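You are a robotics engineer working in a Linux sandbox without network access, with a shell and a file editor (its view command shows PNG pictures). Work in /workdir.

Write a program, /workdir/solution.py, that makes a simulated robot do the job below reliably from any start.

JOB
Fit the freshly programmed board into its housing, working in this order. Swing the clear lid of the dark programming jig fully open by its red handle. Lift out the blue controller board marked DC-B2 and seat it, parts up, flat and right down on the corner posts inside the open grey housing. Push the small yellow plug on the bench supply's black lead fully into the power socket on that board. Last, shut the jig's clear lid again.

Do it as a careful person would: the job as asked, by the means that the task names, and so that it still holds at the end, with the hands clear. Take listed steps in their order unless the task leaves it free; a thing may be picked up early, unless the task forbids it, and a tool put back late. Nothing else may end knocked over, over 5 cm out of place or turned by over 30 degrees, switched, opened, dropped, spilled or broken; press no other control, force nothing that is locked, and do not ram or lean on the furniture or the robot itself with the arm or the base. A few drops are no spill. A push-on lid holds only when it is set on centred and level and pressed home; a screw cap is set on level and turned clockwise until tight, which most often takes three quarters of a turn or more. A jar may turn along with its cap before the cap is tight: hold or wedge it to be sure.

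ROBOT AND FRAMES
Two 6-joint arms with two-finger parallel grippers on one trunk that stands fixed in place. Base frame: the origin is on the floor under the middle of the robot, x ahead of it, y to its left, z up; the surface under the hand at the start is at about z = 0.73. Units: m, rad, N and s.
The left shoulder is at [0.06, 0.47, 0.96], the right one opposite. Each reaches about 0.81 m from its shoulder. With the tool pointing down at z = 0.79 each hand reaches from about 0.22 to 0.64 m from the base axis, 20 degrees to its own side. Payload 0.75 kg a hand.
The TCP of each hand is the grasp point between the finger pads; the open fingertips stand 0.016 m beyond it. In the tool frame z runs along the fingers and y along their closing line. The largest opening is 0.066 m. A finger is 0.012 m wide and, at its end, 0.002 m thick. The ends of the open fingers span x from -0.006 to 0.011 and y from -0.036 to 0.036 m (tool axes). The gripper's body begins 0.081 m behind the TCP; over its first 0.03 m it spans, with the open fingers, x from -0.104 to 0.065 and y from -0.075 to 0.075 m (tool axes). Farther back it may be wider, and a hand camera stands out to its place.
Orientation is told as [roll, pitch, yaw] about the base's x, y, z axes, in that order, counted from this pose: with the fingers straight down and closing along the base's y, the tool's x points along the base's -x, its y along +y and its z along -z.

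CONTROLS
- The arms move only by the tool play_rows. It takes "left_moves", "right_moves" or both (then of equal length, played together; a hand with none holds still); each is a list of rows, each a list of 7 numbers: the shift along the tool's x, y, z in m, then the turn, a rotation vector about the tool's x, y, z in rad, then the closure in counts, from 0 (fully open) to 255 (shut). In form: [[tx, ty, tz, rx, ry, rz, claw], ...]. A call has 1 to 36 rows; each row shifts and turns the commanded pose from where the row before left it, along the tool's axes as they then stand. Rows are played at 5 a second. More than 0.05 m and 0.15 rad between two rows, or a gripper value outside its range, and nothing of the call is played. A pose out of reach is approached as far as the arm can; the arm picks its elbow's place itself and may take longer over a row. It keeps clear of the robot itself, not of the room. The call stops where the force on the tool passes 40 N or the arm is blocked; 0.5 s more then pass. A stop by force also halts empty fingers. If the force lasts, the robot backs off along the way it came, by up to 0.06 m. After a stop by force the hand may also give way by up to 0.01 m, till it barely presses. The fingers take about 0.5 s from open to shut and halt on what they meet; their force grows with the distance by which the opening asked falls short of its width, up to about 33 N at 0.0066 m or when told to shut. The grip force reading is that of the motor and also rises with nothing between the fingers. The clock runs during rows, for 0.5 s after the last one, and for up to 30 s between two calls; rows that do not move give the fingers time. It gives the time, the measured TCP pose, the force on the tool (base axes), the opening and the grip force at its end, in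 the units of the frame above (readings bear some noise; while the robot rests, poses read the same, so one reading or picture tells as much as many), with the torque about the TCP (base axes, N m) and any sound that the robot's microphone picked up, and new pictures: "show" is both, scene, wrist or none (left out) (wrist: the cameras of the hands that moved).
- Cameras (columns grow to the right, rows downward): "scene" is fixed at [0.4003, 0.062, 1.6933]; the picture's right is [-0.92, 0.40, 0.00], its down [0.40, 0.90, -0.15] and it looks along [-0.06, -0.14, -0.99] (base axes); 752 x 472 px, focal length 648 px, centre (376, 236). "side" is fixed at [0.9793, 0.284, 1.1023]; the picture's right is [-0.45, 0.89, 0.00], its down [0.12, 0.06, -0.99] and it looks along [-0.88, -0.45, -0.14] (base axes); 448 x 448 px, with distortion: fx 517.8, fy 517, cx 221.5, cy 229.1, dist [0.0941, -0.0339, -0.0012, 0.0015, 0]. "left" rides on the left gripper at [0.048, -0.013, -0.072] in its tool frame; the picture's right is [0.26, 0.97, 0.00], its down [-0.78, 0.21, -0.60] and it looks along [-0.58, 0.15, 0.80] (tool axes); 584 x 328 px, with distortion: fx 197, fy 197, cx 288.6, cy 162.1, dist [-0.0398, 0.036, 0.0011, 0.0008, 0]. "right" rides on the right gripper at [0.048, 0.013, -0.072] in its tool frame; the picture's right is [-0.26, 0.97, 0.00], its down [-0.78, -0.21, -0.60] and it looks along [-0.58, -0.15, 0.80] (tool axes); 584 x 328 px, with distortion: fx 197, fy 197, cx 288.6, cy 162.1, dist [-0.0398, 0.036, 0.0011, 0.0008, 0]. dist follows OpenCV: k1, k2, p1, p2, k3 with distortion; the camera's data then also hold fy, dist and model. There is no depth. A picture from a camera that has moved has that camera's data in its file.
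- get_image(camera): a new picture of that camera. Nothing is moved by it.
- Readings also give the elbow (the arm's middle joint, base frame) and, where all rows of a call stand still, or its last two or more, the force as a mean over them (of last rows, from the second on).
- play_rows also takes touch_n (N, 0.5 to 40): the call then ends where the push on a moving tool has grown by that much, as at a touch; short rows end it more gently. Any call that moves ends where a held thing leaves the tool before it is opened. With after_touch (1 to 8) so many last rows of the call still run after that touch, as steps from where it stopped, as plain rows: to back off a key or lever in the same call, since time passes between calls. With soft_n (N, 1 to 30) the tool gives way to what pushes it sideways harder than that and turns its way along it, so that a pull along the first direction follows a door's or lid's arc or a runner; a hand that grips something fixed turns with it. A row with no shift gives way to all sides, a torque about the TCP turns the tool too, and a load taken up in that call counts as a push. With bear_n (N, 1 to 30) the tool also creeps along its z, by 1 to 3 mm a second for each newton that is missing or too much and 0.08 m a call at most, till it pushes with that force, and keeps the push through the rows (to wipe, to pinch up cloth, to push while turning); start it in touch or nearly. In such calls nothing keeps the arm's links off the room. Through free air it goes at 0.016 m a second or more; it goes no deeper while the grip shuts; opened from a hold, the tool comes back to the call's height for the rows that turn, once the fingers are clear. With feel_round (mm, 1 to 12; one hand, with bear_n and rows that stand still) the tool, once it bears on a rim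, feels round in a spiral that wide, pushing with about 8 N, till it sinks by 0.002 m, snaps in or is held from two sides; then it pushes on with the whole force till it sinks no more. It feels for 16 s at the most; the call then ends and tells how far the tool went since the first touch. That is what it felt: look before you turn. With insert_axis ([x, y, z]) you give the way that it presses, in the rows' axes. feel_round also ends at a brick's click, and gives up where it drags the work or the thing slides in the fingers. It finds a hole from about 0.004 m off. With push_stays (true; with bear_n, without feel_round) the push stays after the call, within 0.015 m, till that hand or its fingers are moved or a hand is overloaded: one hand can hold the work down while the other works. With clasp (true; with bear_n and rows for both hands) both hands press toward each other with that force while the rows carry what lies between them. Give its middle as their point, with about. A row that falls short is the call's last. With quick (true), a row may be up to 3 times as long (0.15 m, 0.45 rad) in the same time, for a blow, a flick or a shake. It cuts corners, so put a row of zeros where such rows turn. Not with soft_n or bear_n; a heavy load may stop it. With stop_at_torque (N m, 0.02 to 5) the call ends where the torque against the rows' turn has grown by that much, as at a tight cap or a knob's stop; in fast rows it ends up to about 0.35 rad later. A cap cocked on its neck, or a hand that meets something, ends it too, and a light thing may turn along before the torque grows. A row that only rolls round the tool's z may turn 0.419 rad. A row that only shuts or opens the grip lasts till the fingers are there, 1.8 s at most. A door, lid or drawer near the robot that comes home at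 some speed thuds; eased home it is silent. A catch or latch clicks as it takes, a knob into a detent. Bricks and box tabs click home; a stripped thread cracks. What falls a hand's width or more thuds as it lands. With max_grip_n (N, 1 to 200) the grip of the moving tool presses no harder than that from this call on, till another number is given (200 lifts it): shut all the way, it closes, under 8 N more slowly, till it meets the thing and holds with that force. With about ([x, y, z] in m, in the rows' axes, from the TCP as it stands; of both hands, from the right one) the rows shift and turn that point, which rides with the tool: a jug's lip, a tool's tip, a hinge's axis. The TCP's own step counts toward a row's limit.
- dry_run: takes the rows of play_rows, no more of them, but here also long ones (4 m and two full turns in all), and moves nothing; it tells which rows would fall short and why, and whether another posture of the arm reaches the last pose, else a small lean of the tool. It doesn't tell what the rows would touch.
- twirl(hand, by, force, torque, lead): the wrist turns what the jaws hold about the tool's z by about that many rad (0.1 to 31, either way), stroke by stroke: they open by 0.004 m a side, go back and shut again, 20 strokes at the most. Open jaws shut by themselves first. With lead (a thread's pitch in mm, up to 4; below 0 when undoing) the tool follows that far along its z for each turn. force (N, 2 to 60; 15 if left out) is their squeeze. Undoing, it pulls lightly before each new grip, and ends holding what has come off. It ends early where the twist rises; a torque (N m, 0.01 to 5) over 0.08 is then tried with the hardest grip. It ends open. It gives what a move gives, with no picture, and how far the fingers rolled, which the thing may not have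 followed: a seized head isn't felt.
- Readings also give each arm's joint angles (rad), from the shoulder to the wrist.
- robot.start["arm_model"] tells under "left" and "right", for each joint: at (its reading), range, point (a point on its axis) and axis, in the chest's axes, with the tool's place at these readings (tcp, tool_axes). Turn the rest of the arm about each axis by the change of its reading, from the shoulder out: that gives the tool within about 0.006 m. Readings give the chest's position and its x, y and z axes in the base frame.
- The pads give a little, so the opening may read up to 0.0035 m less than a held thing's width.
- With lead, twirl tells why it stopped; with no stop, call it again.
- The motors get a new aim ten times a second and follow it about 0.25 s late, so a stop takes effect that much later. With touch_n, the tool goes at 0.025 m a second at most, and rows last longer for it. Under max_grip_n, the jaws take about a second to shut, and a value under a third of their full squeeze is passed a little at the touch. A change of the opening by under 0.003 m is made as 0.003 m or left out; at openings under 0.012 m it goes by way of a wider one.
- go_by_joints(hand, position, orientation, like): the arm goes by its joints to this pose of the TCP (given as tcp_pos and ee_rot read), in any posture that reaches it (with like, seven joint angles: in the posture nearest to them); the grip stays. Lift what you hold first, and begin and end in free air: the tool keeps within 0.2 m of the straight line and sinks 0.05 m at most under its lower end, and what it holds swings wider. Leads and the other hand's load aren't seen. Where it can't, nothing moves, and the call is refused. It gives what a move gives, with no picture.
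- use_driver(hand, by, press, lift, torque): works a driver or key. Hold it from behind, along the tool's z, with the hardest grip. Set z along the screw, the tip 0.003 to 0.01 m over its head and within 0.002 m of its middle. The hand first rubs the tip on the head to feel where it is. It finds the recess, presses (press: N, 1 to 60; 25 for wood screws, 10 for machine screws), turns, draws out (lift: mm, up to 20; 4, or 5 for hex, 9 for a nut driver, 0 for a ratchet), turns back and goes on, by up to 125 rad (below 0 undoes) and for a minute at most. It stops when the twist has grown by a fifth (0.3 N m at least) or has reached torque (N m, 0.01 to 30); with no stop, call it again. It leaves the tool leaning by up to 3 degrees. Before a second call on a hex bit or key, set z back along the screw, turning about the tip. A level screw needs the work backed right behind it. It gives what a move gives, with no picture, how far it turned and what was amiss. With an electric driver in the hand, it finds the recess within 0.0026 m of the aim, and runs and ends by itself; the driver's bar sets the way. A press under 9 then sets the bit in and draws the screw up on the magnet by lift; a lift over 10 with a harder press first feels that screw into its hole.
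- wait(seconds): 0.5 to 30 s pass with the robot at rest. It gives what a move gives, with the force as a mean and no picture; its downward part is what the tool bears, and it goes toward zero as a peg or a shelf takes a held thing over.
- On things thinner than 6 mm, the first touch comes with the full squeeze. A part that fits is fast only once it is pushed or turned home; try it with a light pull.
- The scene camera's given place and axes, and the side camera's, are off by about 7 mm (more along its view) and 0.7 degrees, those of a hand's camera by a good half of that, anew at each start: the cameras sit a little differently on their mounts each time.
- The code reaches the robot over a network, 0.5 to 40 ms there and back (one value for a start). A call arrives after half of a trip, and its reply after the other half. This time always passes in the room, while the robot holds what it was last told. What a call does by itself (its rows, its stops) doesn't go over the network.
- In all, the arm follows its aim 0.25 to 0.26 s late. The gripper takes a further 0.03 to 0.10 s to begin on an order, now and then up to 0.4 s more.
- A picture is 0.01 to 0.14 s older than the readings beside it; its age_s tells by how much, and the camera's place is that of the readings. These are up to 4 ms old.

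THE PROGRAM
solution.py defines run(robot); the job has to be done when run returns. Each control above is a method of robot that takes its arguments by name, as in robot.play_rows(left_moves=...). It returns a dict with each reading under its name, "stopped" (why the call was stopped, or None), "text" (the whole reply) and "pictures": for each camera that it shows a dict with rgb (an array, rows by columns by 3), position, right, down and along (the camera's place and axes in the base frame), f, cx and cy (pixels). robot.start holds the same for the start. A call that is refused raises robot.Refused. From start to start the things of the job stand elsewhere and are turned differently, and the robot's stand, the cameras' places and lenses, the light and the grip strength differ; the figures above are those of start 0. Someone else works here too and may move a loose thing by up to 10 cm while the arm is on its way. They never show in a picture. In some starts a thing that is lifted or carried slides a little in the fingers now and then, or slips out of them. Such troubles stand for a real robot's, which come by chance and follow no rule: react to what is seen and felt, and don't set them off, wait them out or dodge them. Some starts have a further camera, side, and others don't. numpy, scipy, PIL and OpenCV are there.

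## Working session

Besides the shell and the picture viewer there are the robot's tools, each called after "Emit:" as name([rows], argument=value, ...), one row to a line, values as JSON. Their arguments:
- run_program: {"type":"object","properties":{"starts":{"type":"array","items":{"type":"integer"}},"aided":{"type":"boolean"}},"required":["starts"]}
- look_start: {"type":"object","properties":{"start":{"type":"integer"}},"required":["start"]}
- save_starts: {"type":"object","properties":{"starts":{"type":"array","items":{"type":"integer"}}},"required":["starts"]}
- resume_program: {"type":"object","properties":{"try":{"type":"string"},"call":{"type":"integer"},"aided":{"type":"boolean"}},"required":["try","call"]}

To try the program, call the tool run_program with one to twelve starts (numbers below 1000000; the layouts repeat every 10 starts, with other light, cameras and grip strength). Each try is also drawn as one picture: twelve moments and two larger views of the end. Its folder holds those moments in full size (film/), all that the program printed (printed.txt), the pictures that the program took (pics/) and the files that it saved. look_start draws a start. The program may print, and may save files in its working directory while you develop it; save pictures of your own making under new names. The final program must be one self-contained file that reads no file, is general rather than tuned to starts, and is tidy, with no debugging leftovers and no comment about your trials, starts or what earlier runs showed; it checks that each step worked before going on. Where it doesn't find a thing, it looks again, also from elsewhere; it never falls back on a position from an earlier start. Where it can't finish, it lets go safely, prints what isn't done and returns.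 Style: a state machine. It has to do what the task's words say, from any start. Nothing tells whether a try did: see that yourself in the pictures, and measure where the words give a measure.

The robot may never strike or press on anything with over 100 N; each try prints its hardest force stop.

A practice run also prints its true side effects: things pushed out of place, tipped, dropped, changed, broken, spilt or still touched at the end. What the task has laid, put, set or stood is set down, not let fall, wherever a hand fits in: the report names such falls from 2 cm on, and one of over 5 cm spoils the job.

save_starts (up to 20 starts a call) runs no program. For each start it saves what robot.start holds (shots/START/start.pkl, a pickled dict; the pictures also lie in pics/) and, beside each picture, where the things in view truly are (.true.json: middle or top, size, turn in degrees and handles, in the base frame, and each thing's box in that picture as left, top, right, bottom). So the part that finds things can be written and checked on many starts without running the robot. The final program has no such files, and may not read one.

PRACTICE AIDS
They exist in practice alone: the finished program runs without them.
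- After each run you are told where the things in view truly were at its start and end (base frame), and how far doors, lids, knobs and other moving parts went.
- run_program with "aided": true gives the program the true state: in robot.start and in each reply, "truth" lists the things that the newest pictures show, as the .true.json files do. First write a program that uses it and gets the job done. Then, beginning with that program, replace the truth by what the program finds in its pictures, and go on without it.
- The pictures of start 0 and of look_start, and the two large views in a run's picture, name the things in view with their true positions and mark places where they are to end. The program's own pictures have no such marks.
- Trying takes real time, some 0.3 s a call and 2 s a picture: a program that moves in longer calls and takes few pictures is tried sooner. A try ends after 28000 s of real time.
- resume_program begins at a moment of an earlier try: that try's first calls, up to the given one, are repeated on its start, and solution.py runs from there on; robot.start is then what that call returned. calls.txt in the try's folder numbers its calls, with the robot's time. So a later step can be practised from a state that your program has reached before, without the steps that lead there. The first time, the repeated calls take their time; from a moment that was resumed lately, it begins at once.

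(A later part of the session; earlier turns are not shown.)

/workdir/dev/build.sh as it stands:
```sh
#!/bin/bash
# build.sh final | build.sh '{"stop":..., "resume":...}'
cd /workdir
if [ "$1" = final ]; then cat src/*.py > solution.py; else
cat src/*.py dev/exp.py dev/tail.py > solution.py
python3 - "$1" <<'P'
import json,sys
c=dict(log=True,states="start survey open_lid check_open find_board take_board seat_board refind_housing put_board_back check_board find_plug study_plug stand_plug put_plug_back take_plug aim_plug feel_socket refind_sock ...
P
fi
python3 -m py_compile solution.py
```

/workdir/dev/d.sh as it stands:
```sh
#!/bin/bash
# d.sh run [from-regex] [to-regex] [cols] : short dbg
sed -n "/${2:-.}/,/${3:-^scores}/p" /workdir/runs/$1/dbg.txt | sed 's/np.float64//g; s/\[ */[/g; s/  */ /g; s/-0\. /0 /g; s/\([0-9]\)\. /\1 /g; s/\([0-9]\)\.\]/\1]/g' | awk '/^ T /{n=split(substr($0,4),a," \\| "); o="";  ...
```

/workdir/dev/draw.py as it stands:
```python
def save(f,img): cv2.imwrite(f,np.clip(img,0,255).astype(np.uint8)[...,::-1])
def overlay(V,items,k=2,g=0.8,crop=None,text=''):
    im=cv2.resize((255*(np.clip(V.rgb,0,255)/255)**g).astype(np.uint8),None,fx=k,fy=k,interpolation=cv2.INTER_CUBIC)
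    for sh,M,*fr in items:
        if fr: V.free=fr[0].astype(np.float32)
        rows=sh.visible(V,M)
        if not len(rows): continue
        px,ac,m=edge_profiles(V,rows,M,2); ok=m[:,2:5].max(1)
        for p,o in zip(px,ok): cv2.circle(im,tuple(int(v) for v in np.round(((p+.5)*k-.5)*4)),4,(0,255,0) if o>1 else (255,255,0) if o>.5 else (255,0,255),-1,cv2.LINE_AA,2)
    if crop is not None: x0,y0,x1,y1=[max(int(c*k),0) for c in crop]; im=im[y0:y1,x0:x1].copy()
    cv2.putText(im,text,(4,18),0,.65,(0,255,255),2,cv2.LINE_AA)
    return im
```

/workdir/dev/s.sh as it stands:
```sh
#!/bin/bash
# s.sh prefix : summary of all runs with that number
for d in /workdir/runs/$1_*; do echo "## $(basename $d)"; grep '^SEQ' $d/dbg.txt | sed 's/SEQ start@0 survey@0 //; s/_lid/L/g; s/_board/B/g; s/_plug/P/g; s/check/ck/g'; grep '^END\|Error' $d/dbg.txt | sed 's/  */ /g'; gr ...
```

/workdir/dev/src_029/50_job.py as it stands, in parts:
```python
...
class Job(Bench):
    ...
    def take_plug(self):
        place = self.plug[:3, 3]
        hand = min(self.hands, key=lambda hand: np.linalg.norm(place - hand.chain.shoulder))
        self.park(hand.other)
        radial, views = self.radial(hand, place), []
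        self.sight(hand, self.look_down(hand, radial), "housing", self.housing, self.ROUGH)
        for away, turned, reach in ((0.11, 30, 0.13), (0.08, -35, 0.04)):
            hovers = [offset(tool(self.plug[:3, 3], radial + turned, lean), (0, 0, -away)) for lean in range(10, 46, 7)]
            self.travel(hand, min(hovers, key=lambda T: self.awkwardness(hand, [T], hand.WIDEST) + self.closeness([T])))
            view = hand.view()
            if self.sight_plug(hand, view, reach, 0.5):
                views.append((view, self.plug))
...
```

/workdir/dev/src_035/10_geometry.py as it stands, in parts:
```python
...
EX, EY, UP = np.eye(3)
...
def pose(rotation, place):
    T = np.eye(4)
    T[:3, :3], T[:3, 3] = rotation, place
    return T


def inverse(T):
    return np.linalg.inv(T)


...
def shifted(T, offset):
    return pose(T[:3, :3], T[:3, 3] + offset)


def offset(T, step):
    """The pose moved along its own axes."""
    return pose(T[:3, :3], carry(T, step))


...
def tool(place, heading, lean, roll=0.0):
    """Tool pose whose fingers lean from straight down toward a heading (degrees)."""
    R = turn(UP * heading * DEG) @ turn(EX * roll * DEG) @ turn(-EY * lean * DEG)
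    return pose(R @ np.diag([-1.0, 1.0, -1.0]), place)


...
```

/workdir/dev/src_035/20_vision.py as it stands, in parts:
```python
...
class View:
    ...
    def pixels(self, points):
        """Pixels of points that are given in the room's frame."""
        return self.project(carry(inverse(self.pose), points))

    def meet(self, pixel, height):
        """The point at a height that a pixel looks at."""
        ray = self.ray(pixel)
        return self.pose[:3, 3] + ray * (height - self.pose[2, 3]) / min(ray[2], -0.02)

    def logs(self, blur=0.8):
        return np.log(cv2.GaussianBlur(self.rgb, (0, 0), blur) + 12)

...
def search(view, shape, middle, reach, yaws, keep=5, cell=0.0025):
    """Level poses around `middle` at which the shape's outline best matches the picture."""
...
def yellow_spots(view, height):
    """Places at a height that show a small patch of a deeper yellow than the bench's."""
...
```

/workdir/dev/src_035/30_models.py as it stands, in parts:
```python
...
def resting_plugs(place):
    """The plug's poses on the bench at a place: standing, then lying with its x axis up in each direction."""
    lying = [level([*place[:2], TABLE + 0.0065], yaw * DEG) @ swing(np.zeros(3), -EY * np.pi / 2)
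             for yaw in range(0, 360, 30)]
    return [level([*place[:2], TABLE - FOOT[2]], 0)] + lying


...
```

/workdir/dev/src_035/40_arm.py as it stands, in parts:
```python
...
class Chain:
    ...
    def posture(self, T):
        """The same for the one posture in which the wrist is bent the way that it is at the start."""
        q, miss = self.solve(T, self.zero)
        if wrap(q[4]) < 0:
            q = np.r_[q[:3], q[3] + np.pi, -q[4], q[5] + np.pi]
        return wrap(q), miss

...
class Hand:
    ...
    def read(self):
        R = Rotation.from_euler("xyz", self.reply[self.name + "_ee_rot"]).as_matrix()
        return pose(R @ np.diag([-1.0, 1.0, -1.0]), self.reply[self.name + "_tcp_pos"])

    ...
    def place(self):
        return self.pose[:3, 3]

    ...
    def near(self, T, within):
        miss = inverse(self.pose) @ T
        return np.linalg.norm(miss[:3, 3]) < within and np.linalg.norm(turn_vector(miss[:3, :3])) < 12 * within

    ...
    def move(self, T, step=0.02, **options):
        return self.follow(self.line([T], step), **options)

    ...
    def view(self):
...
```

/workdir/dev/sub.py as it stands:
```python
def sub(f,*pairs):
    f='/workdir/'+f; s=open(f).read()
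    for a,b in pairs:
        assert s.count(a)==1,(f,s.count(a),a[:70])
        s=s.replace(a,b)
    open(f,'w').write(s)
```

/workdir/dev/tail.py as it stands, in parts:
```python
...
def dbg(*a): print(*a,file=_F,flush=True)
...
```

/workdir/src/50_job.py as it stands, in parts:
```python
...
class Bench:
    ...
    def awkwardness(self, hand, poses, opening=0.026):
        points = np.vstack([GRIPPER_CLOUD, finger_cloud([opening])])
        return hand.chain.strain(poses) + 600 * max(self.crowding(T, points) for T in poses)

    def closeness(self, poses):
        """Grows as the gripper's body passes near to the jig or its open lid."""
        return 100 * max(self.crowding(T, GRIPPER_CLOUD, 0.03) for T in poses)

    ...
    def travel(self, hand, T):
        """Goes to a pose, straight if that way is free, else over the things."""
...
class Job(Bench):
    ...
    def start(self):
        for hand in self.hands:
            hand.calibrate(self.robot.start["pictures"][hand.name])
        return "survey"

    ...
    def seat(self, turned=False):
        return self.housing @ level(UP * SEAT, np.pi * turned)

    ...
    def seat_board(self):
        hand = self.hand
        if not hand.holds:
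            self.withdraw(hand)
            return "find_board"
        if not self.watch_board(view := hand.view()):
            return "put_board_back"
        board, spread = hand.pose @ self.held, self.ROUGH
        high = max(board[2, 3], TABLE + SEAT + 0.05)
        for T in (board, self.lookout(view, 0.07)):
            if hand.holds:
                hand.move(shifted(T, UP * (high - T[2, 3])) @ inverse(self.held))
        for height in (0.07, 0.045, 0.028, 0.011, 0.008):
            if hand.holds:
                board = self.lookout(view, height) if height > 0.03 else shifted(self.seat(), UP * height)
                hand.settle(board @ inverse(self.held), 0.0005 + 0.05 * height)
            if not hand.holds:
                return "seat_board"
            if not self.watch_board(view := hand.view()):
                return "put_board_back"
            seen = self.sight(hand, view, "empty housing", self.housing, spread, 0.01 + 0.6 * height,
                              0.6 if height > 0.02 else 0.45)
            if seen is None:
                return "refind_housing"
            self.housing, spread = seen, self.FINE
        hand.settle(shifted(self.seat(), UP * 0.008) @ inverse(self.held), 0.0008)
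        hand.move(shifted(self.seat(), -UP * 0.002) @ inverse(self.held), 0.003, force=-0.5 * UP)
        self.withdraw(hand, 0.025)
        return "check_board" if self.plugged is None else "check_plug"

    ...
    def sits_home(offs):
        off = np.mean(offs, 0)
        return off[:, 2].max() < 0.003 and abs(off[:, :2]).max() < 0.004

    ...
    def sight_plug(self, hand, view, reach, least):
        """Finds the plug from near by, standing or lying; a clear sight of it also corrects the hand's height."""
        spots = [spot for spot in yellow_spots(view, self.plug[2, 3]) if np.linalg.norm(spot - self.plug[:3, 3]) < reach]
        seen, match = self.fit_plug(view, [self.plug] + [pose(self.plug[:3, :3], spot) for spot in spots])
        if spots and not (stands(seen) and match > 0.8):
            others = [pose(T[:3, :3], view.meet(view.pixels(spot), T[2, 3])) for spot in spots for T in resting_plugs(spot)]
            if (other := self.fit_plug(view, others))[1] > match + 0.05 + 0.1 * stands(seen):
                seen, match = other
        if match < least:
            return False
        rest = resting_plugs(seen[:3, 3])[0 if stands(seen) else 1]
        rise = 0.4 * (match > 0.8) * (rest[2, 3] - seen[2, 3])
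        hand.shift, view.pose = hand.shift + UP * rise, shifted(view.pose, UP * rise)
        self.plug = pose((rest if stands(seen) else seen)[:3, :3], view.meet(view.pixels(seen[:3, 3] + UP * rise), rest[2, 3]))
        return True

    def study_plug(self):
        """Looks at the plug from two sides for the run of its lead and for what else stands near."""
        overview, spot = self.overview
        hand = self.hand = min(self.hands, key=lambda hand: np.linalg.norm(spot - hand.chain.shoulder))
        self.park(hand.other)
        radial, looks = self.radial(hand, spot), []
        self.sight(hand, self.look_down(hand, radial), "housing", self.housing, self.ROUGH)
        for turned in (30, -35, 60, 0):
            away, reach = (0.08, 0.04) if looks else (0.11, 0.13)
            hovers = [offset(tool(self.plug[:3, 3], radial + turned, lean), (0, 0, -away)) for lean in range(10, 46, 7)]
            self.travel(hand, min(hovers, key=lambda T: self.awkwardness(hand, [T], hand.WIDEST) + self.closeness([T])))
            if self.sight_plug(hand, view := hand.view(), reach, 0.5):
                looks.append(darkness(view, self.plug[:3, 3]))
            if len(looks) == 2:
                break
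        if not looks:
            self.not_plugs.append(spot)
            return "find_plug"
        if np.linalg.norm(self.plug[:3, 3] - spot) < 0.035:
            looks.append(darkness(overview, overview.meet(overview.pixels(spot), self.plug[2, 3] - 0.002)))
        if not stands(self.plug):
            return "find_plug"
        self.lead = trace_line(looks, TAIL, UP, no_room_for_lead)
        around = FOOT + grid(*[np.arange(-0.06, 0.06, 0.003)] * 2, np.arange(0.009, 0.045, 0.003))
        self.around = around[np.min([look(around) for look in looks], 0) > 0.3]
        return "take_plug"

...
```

```bash
cd /workdir; dev/s.sh 035; dev/d.sh 035_start116 '== take_plug' '== check_plug' 150 | grep 'choice\|plugerr\|==\|!' | cut -c1-100 | grep -v 'choice \[[-0-9]*\]'
```

```text
## 035_start113
openL@4 ck_open@42 takeB@48 seatB@62 ckB@87 takeB@92 seatB@104 ckB@121 findP@126 studyP@128 takeP@135 aimP@146 feel_socket@155 pushP@155 ckP@161 shutL@166 ck_shut@192 finish@195
END board [0. 0. 1.] t 0 plug [ 0.4 -0.7 25. ] t 0 done 4 701s
157 'snap';189 'click';

## 035_start115
openL@4 ck_open@42 takeB@48 seatB@64 ckB@85 findP@90 studyP@92 takeP@98 aimP@110 feel_socket@120 pushP@120 ckP@127 shutL@132 ck_shut@157 finish@160
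END board [-1.4 -1.4 1. ] t 0 plug [-0.3 0.6 25. ] t 0 done 4 662s
123 'snap';154 'click';

## 035_start116
openL@4 ck_open@40 takeB@46 seatB@61 ckB@87 findP@93 studyP@95 takeP@101 aimP@113 feel_socket@125 pushP@125 ckP@131 takeB@137 seatB@154 ckP@171 takeB@177 seatB@189 ckP@209 shutL@214 ck_shut@239 finish@242
END board [ 0.7 -2.1 1. ] t 0 plug [-0.3 -0.8 25. ] t 0 done 4 904s
127 'snap';236 'click';

## 035_start125
openL@4 ck_open@42 takeB@48 seatB@63 ckB@83 findP@88 studyP@90 takeP@96 aimP@108 feel_socket@120 pushP@120 ckP@126 shutL@131 ck_shut@156 finish@159
END board [-1.4 -1.5 1. ] t 0 plug [-0.3 -0.3 25. ] t 0 done 4 630s
122 'snap';152 'click';

== take_plug 101 lid 95
 choice [(0.028), (7.181996454342176), (12.0), (0.0)] 0.01 0.0s
== aim_plug 113 lid 95
 plugerr [0.6 0 1.5] foot [1.6 -2.1 34.1] tilt 3/0 held [-0.4 0 -0.1]
 plugerr [-2 -0.5 2.3] foot [0 -0.3 15.8] tilt 1/3 held [-0.8 -0.1 0 ]
 plugerr [-1.4 -0.8 2.2] foot [0 0.1 7.7] tilt 1/2 held [-0.6 -0.2 0 ]
== feel_socket 125 lid 95
== push_plug 125 lid 95
 ! 127 play_rows None [('heard', 'snap')]
== check_plug 131 lid 95
```

```bash
cd /workdir && dev/d.sh 035_start116 '== check_board' '== shut_lid' 150 | grep ' T \|sits\|==\|!\|F\[\|choice' | cut -c1-140; echo; dev/d.sh 035_start113 '== seat_board' '== find_plug' 150 | grep ' T \|sits\|==\|!\|F\[\|choice' | cut -c1-140; grep -h sits runs/03[45]*/dbg.txt | sed 's/  */ /g' | awk '{printf "%s;", $0}'
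```

```text
== check_board 87 lid 95
 T | brd 449,-120,747 y-135 t0 | hou 447,-120,746 y-135 t0 | jig 562,33,788 y-136 t0 | lid 95.0 | plg 558,-238,748 y-11 t0
 sits [1.5 -1.7 1.3] zmax 2.3 xymax 2.1 2
== find_plug 93 lid 95
== study_plug 95 lid 95
== take_plug 101 lid 95
 choice [(0.028), (7.181996454342176), (12.0), (0.0)] 0.01 0.0s
== aim_plug 113 lid 95
 choice [-30] 2.15 0.4s
 T | plg 473,-100,804 y-47 t0
 T | plg 474,-101,785 y-48 t3
 T | plg 473,-100,777 y-48 t2
125 r at [461.1 -88.6 782.9] miss [-1 0.2 -8.4] 0.3 F[0 0 -0.5] read [-11.2 -12.5 10.1] w12.4 s0.560
== feel_socket 125 lid 95
== push_plug 125 lid 95
126 r at [461.1 -88.2 782.6] miss [0 -0.4 -0.7] 0.3 F[0.3 0.3 -4 ] read [7.7 6.6 12.7] w12.4 s0.559
 ! 127 play_rows None [('heard', 'snap')]
127 r at [460.7 -88.1 781.3] miss [0.4 -0.5 0.6] 0.5 F[0.4 0.2 -6 ] read [0.7 0.9 15.2] w12.4 s0.559
== check_plug 131 lid 95
 T | brd 451,-118,747 y-137 t0 | hou 452,-119,746 y-136 t0 | plg 474,-99,772 y-47 t0
 sits [-1 1.1 1.4] zmax 3.1 xymax 1.8 2
== take_board 137 lid 95
== seat_board 154 lid 95
 T | brd 450,-120,774 y-137 t1 | plg 474,-100,798 y-47 t1
 T | brd 424,-145,816 y-135 t2 | plg 446,-125,841 y-46 t2
 T | brd 428,-120,791 y-136 t2 | plg 451,-101,817 y-47 t2
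 T | brd 449,-118,775 y-136 t2 | plg 471,-99,800 y-46 t1
 T | brd 453,-119,758 y-136 t2 | plg 475,-100,783 y-47 t2
 T | brd 452,-119,755 y-136 t2 | plg 474,-100,780 y-46 t2
168 r at [469.1 -84.8 783.6] miss [-0.8 -0.5 -3 ] 0.4 F[0 0 -0.5] read [-6.3 -7.8 6 ] w12.4 s0.555
== check_plug 171 lid 95
 T | brd 452,-117,747 y-136 t0 | plg 475,-98,772 y-46 t0
 sits [1.5 0.7 1.7] zmax 3.3 xymax 1.7 2
== take_board 177 lid 95
== seat_board 189 lid 95
 T | brd 453,-117,773 y-135 t0 | hou 452,-118,746 y-136 t0 | plg 476,-97,798 y-46 t0
 T | brd 426,-143,816 y-136 t2 | plg 448,-124,841 y-46 t2
 T | brd 450,-99,790 y-135 t2 | plg 472,-80,815 y-46 t2
 T | brd 451,-120,776 y-135 t3 | plg 472,-100,802 y-46 t3
 T | brd 453,-120,759 y-136 t3 | plg 475,-101,785 y-46 t3
 T | brd 452,-119,755 y-136 t2 | plg 474,-99,780 y-46 t2
206 r at [465.2 -87.7 783 ] miss [0.7 -0.4 -2.9] 0.3 F[0 0 -0.5] read [-5.4 -6.6 7.8] w12.4 s0.554
== check_plug 209 lid 95
 T | brd 450,-118,747 y-135 t0 | hou 452,-119,746 y-136 t0 | plg 473,-99,772 y-46 t0
 sits [-0.6 1 0.7] zmax 1.0 xymax 1.4 2
== shut_lid 214 lid 95

== seat_board 62 lid 95
 T | brd 447,4,851 y-135 t0 | hou 339,-156,746 y-135 t0 | jig 456,-3,788 y-135 t0 | lid 95.0 | plg 440,-271,748 y-122 t0
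 T | brd 291,-154,815 y-135 t2
 T | brd 318,-153,793 y-135 t1
 T | brd 340,-153,776 y-135 t1
 T | brd 341,-154,757 y-135 t2
 T | brd 340,-155,755 y-135 t1 | hou 340,-155,746 y-135 t0
84 l at [361.1 -136.6 769.3] miss [-1.6 1.9 -8.7] 0.9 F[0 0 -0.5] read [-6.2 17.1 11 ] w12.9 s0.548
== check_board 87 lid 95
 T | brd 344,-156,752 y-134 t0
 sits [3.1 -3.6 4.8] zmax 5.9 xymax 4.0 2
== take_board 92 lid 95
 choice ['right', -90, 27, 0] 0.24 0.0s
== seat_board 104 lid 95
 T | brd 343,-157,782 y-134 t0
 T | brd 296,-157,820 y-135 t2
 T | brd 329,-167,790 y-135 t3
 T | brd 339,-156,775 y-135 t1
 T | brd 340,-155,758 y-135 t0
 T | brd 341,-156,754 y-135 t1
118 r at [362.2 -137.1 766.1] miss [-0.1 -0.3 -3.9] 0.2 F[0 0 -0.5] read [-8 -13.5 10.6] w12.9 s0.471
== check_board 121 lid 95
 T | brd 341,-156,747 y-135 t0
 sits [0.6 -1.3 0.6] zmax 1.4 xymax 1.7 2
== find_plug 126 lid 95
 sits [ 0.6 -1.3 0.1] zmax 0.2 xymax 1.4 2; sits [ 1.5 -0.1 1. ] zmax 2.0 xymax 2.1 2; sits [-0.5 -1.2 0.2] zmax 0.6 xymax 2.0 2; sits [ 2. -1.1 0.9] zmax 1.5 xymax 2.4 2; sits [ 2.1 -0.3 -0.1] zmax 0.5 xymax 2.4 2; sits [ 2.2 -0.7 1. ] zmax 1.6 xymax 2.3 2; sits [-0.5 1.2 2.3] zmax 4.9 xymax 2.5 2; sits [-0.5 -0.9 1. ] zmax 2.7 xymax 1.0 2; sits [2.9 1. 1.1] zmax 1.4 xymax 3.0 2; sits [ 1.4 -0.6 0.2] zmax 0.5 xymax 1.6 2; sits [ 0.8 0.6 -0.1] zmax 0.2 xymax 1.0 2; sits [2.6 0.6 0.9] zmax 1.6 xymax 2.7 2; sits [ 1.1 -1.7 -0. ] zmax 0.1 xymax 1.8 2; sits [ 2.3 -1. 0.6] zmax 1.3 xymax 2.4 2; sits [ 0.7 0.5 -0.1] zmax 0.2 xymax 0.9 2; sits [2.5 0.2 0.7] zmax 1.2 xymax 2.7 2; sits [ 3.1 -3.6 4.8] zmax 5.9 xymax 4.0 2; sits [ 0.6 -1.3 0.6] zmax 1.4 xymax 1.7 2; sits [ 1.6 -0. 0.8] zmax 1.1 xymax 2.8 2; sits [ 0.5 0.1 -0.2] zmax 0.3 xymax 0.6 2; sits [2.4 1.6 1. ] zmax 1.5 xymax 2.5 2; sits [ 1.5 -1.7 1.3] zmax 2.3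 xymax 2.1 2; sits [-1. 1.1 1.4] zmax 3.1 xymax 1.8 2; sits [1.5 0.7 1.7] zmax 3.3 xymax 1.7 2; sits [-0.6 1. 0.7] zmax 1.0 xymax 1.4 2; sits [ 1.3 -1.3 -0.1] zmax 0.1 xymax 2.8 2; sits [1.6 1. 0.5] zmax 0.7 xymax 2.2 2;
```

```bash
cd /workdir && dev/d.sh 035_start113 '== seat_board' '== check_board' 150 | tail -14; python3 - <<'E'
import glob,re
flat=[];bad=[]
for f in sorted(glob.glob('runs/0[23]*/dbg.txt')):
    if f[5:8]<'023': continue
    b=None
    for l in open(f):
        m=re.search(r'brd (-?\d+),(-?\d+),(\d+) y-?\d+ t(\d+)',l)
        if m: b=(int(m[3]),int(m[4]))
        m=re.search(r'sits \[(.*)\] zmax (\S+) xymax (\S+)',l)
        if m and b: (flat if b[0]<=747 and b[1]<=1 else bad).append((float(m[2]),float(m[1].split()[2]),float(m[3]),f[6:8]+f[14:-8],b))
flat.sort(reverse=True); print(len(flat),flat[:12]); print(sorted(bad)); print(sorted(x[2] for x in flat)[-8:])
E
```

```text
 agree r [342 -159.8 730 ] y45.8 t0.0 twist [-1.7 -2.3 -0.6] shift [7.3 -3.9 1.7]
112 r at [362 -137.3 792.3] miss [0.2 0.2 -0.1] 0.3 w12.9 
 T | brd 339,-156,775 y-135 t1
 agree r [342 -159.8 730 ] y45.8 t0.0 twist [-0.8 -2.6 -0.4] shift [7.1 -4.6 1.7]
114 r at [362.5 -137.1 775.1] miss [-0.2 -0.2 -0.1] 0.2 w12.9 
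 T | brd 340,-155,758 y-135 t0
 agree r [342 -159.8 730 ] y45.8 t0.0 twist [0 -2.6 0 ] shift [6.1 -5 2.8]
116 r at [362.2 -137.7 771.9] miss [-0.1 0.2 0.1] 0.2 w12.9 
 T | brd 341,-156,754 y-135 t1
 agree r [342 -159.8 730 ] y45.8 t0.0 twist [0.3 -2.9 0 ] shift [5.9 -4.9 3.2]
118 r at [362.2 -137.1 766.1] miss [-0.1 -0.3 -3.9] 0.2 F[0 0 -0.5] read [-8 -13.5 10.6] w12.9 s0.471
120 r grip (0.025,) w24.8 0.0
121 r at [342.5 -117.7 828.2] miss [-0.8 0.6 2.1] 0.6 w24.8 
== check_board 121 lid 95
80 [(3.3, 1.7, 1.7, '35116', (747, 0)), (3.1, 1.4, 1.8, '35116', (747, 0)), (2.7, 1.0, 1.0, '34104', (747, 0)), (2.7, 0.9, 1.5, '2833', (747, 0)), (2.3, 1.3, 2.1, '35116', (747, 0)), (2.1, 1.2, 1.9, '2357', (747, 0)), (2.1, 1.1, 2.5, '3083', (747, 0)), (2.0, 1.0, 2.1, '34101', (747, 0)), (1.7, 1.0, 2.5, '2878', (747, 0)), (1.6, 1.1, 0.9, '2358', (747, 0)), (1.6, 1.0, 2.3, '34103', (747, 0)), (1.6, 0.9, 2.7, '34107', (747, 0))]
[(4.9, 2.3, 2.5, '34104', (749, 5)), (5.3, 3.0, 4.0, '2566', (750, 3)), (5.9, 4.8, 4.0, '35113', (752, 0))]
[2.8, 2.8, 2.8, 2.8, 2.9, 2.9, 2.9, 3.0]
```

```bash
cd /workdir && dev/d.sh 035_start113 '== seat_board 62' '== check_board' 150 | awk '/check_board/{exit} {print}' | tail -22; for f in runs/03[45]*/dbg.txt; do awk '/== seat_board/{s=1} /== check/{s=0} s&&/F\[/{print substr(FILENAME,7,12), $0}' $f | sed 's/  */ /g' | cut -c1-90; done
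```

```text
69 l at [338.6 -135.2 807.2] miss [-0.4 -0.1 0.2] 0.1 w12.9 
 T | brd 318,-153,793 y-135 t1
 agree l [342 -159.8 730 ] y45.8 t0.0 twist [0.6 0 0.4] shift [1.6 -6.6 -0.3]
71 l at [360.2 -134.6 791.1] miss [-0.3 -0.4 -0.6] 0.2 w12.9 
 T | brd 340,-153,776 y-135 t1
 agree l [342 -159.8 730 ] y45.8 t0.0 twist [0.2 -0.1 0.3] shift [1.4 -5.4 0.4]
73 l at [360.9 -136.9 774.4] miss [-0.5 1.7 -1.2] 0.4 w12.9 
74 l at [359.8 -134.8 771.6] miss [0.6 -0.4 1.6] 0.2 w12.9 
75 l at [360.4 -134.9 773.1] miss [0 -0.3 0.1] 0.3 w12.9 
 T | brd 341,-154,757 y-135 t2
 agree l [342 -159.8 730 ] y45.8 t0.0 twist [0.6 -0.2 0.1] shift [1.6 -6.2 0.5]
77 l at [359 -134.2 769.7] miss [1.1 -0.4 0.7] 0.2 w12.9 
78 l at [360.6 -135.3 771.4] miss [-0.5 0.7 -1 ] 0.1 w12.9 
79 l at [359.3 -134.4 769.2] miss [0.8 -0.2 1.2] 0.2 w12.9 
80 l at [359.6 -136.2 771.3] miss [0.5 1.6 -0.9] 0.2 w12.9 
 T | brd 340,-155,755 y-135 t1 | hou 340,-155,746 y-135 t0
 agree l [342 -159.8 730 ] y45.8 t0.0 twist [0.9 -0.3 0.1] shift [0.6 -6.6 0.8]
82 l at [359.5 -133.5 770 ] miss [0 -1.2 0.6] 0.3 w12.9 
83 l at [359.3 -134.8 770.8] miss [0.2 0.1 -0.2] 0.2 w12.9 
84 l at [361.1 -136.6 769.3] miss [-1.6 1.9 -8.7] 0.9 F[0 0 -0.5] read [-6.2 17.1 11 ] w12.9 s0.548
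86 l grip (0.025,) w24.8 0.0
87 l at [334.9 -111.2 827.8] miss [-0.6 0.3 0.8] 0.4 w24.8 
34_start101/ 74 l at [432.4 -63.5 763.9] miss [-0.3 0.7 -3.1] 0.1 F[-0. -0. -0.5] read [-3
34_start102/ 83 l at [430.9 -48.9 763.9] miss [-0.7 1.6 -3. ] 0.2 F[-0. -0. -0.5] read [-1
34_start103/ 84 l at [ 362.1 -139.5 762.4] miss [-0.4 -0.4 -2.7] 0.3 F[-0. -0. -0.5] read 
34_start104/ 81 l at [395.8 -99.5 764.8] miss [ 0.7 0.2 -4.5] 0.5 F[-0. -0. -0.5] read [-3
34_start104/ 119 r at [ 398.7 -102. 764.1] miss [ 0.1 -0. -3.6] 0.3 F[-0. -0. -0.5] read [
34_start105/ 86 l at [411.6 -58.5 764.5] miss [-0.3 -0. -3.4] 0.1 F[-0. -0. -0.5] read [-9
34_start107/ 87 l at [407.8 -64.4 763.8] miss [ 0.1 -0.7 -2.5] 0.3 F[-0. -0. -0.5] read [-
34_start108/ 85 l at [404.3 -91.7 763.8] miss [-0.6 0.5 -3.2] 0.3 F[-0. -0. -0.5] read [-1
34_start109/ 79 l at [426.3 -64.8 763. ] miss [ 0.2 -0.3 -2.4] 0.1 F[-0. -0. -0.5] read [-
35_start113/ 84 l at [ 361.1 -136.6 769.3] miss [-1.6 1.9 -8.7] 0.9 F[-0. -0. -0.5] read [
35_start113/ 118 r at [ 362.2 -137.1 766.1] miss [-0.1 -0.3 -3.9] 0.2 F[-0. -0. -0.5] read
35_start115/ 82 l at [418.2 -61.2 763.8] miss [ 0.1 0.4 -2.5] 0.1 F[-0. -0. -0.5] read [-1
35_start116/ 84 l at [451.9 -84.2 764.1] miss [-1. 1.4 -3.7] 0.4 F[-0. -0. -0.5] read [-9.
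35_start116/ 168 r at [469.1 -84.8 783.6] miss [-0.8 -0.5 -3. ] 0.4 F[-0. -0. -0.5] read [
35_start116/ 206 r at [465.2 -87.7 783. ] miss [ 0.7 -0.4 -2.9] 0.3 F[-0. -0. -0.5] read [
35_start125/ 80 l at [427.2 -70. 765.1] miss [-0.7 0.3 -3.8] 0.3 F[-0. -0. -0.5] read [-7.
```

```bash
cd /workdir && python3 - <<'E'
exec(open('dev/sub.py').read())
sub('src/50_job.py',
('''        hand.move(shifted(self.seat(), -UP * 0.002) @ inverse(self.held), 0.003, force=-0.5 * UP)
''','''        down = shifted(self.seat(), -UP * 0.002) @ inverse(self.held)
        hand.move(down, 0.003, force=-0.5 * UP)
        if hand.place[2] - down[2, 3] > 0.0055 + 0.001 * self.repeats:
            return "seat_board"
'''),
('''off[:, 2].max() < 0.003 and''','''off[:, 2].max() < 0.0039 and'''),
('''        spots = [spot for spot in yellow_spots(view, self.plug[2, 3]) if np.linalg.norm(spot - self.plug[:3, 3]) < reach]
''','''        place = self.plug[:3, 3]
        spots = [spot for spot in yellow_spots(view, place[2]) if np.linalg.norm(spot - place) < reach]
'''),
('''            others = [pose(T[:3, :3], view.meet(view.pixels(spot), T[2, 3])) for spot in spots for T in resting_plugs(spot)]
''','''            others = [pose(T[:3, :3], view.slide(spot, T[2, 3])) for spot in spots for T in resting_plugs(spot)]
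'''),
('''view.meet(view.pixels(seen[:3, 3] + UP * rise), rest[2, 3]))''','''view.slide(seen[:3, 3] + UP * rise, rest[2, 3]))'''),
('''overview.meet(overview.pixels(spot), self.plug[2, 3] - 0.002)''','''overview.slide(spot, self.plug[2, 3] - 0.002)'''),
('''            hovers = [offset(tool(self.plug[:3, 3], radial + turned, lean), (0, 0, -away)) for lean in range(10, 46, 7)]
            self.travel(hand, min(hovers, key=lambda T: self.awkwardness(hand, [T], hand.WIDEST) + self.closeness([T])))
''','''            hovers = [offset(tool(self.plug[:3, 3], radial + turned, lean), -away * UP) for lean in range(10, 46, 7)]
            self.travel(hand, min(hovers, key=trouble))
'''),
('''        """Looks at the plug from two sides for the run of its lead and for what else stands near."""
''','''        """Looks at the plug from two sides for the run of its lead and for what else stands near."""
        def trouble(hover):
            return self.awkwardness(hand, [hover], hand.WIDEST) + self.closeness([hover])

'''),
)
sub('src/20_vision.py',
('''    def logs(self''','''    def slide(self, point, height):
        """The point at a height that is seen in the same direction as this one."""
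        return self.meet(self.pixels(point), height)

    def logs(self'''))
sub('src/40_arm.py',('''bent the way that it is at the start.''','''bent as in the arm's model.'''))
E
cat src/*.py | awk 'length>120{print NR": "length}'; python3 -m pyflakes --version 2>&1 | head -1; python3 -m pycodestyle --version 2>&1 | head -1; tail -c 200 src/30_models.py | cat -A | tail -3; head -3 src/40_arm.py; tail -3 src/10_geometry.py | cat -A
```

```text
python3.13: No module named pyflakes
python3.13: No module named pycodestyle
        for a, b in zip(corners, np.roll(corners, 1, 0)):$
            self.edge(a, b, unit(self.skin.mean(0) - (a + b) / 2), 3 * YELLOWER)$
        return super().visible(view, M)$

# ---------------------------------------------------------------- the arms

def grid(*axes):$
    return np.stack(np.meshgrid(*axes, indexing="ij"), -1).reshape(-1, len(axes))$
$
```

```bash
cd /workdir && cat > dev/join.py <<'E'
import glob
print('\n\n\n'.join(open(f).read().strip('\n') for f in sorted(glob.glob('/workdir/src/*.py'))))
E
sed -i 's#then cat src/\*.py > solution.py; else#then python3 dev/join.py > solution.py; else#' dev/build.sh && cat > dev/lint.py <<'E'
import ast,re,collections
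s=open('/workdir/solution.py').read(); t=ast.parse(s); words=collections.Counter(re.findall(r'[A-Za-z_]\w*',s))
for n in ast.walk(t):
    if isinstance(n,(ast.FunctionDef,ast.ClassDef)) and words[n.name]<2: print('unused',n.name)
    if isinstance(n,ast.Name) and isinstance(n.ctx,ast.Store) and words[n.id]<2: print('unused',n.id)
    if isinstance(n,ast.Attribute) and isinstance(n.ctx,ast.Store) and words[n.attr]<2: print('unused',n.attr)
    if isinstance(n,ast.alias) and words[n.asname or n.name]<2: print('unused',n.name)
    if isinstance(n,ast.FunctionDef):
        loads={x.id for x in ast.walk(n) if isinstance(x,ast.Name) and isinstance(x.ctx,ast.Load)}
        for a in [a.arg for a in n.args.args]+[x.id for x in ast.walk(n) if isinstance(x,ast.Name) and isinstance(x.ctx,ast.Store)]:
            if a not in loads and a not in('self','_'): print('unused local',n.name,a)
for i,l in enumerate(s.split('\n'),1):
    if len(l)>120 or l!=l.rstrip(): print('line',i,len(l))
print(len(s.split('\n')),'lines')
E
dev/build.sh final && python3 dev/lint.py && cp -r src dev/src_036
```

```text
1608 lines
```

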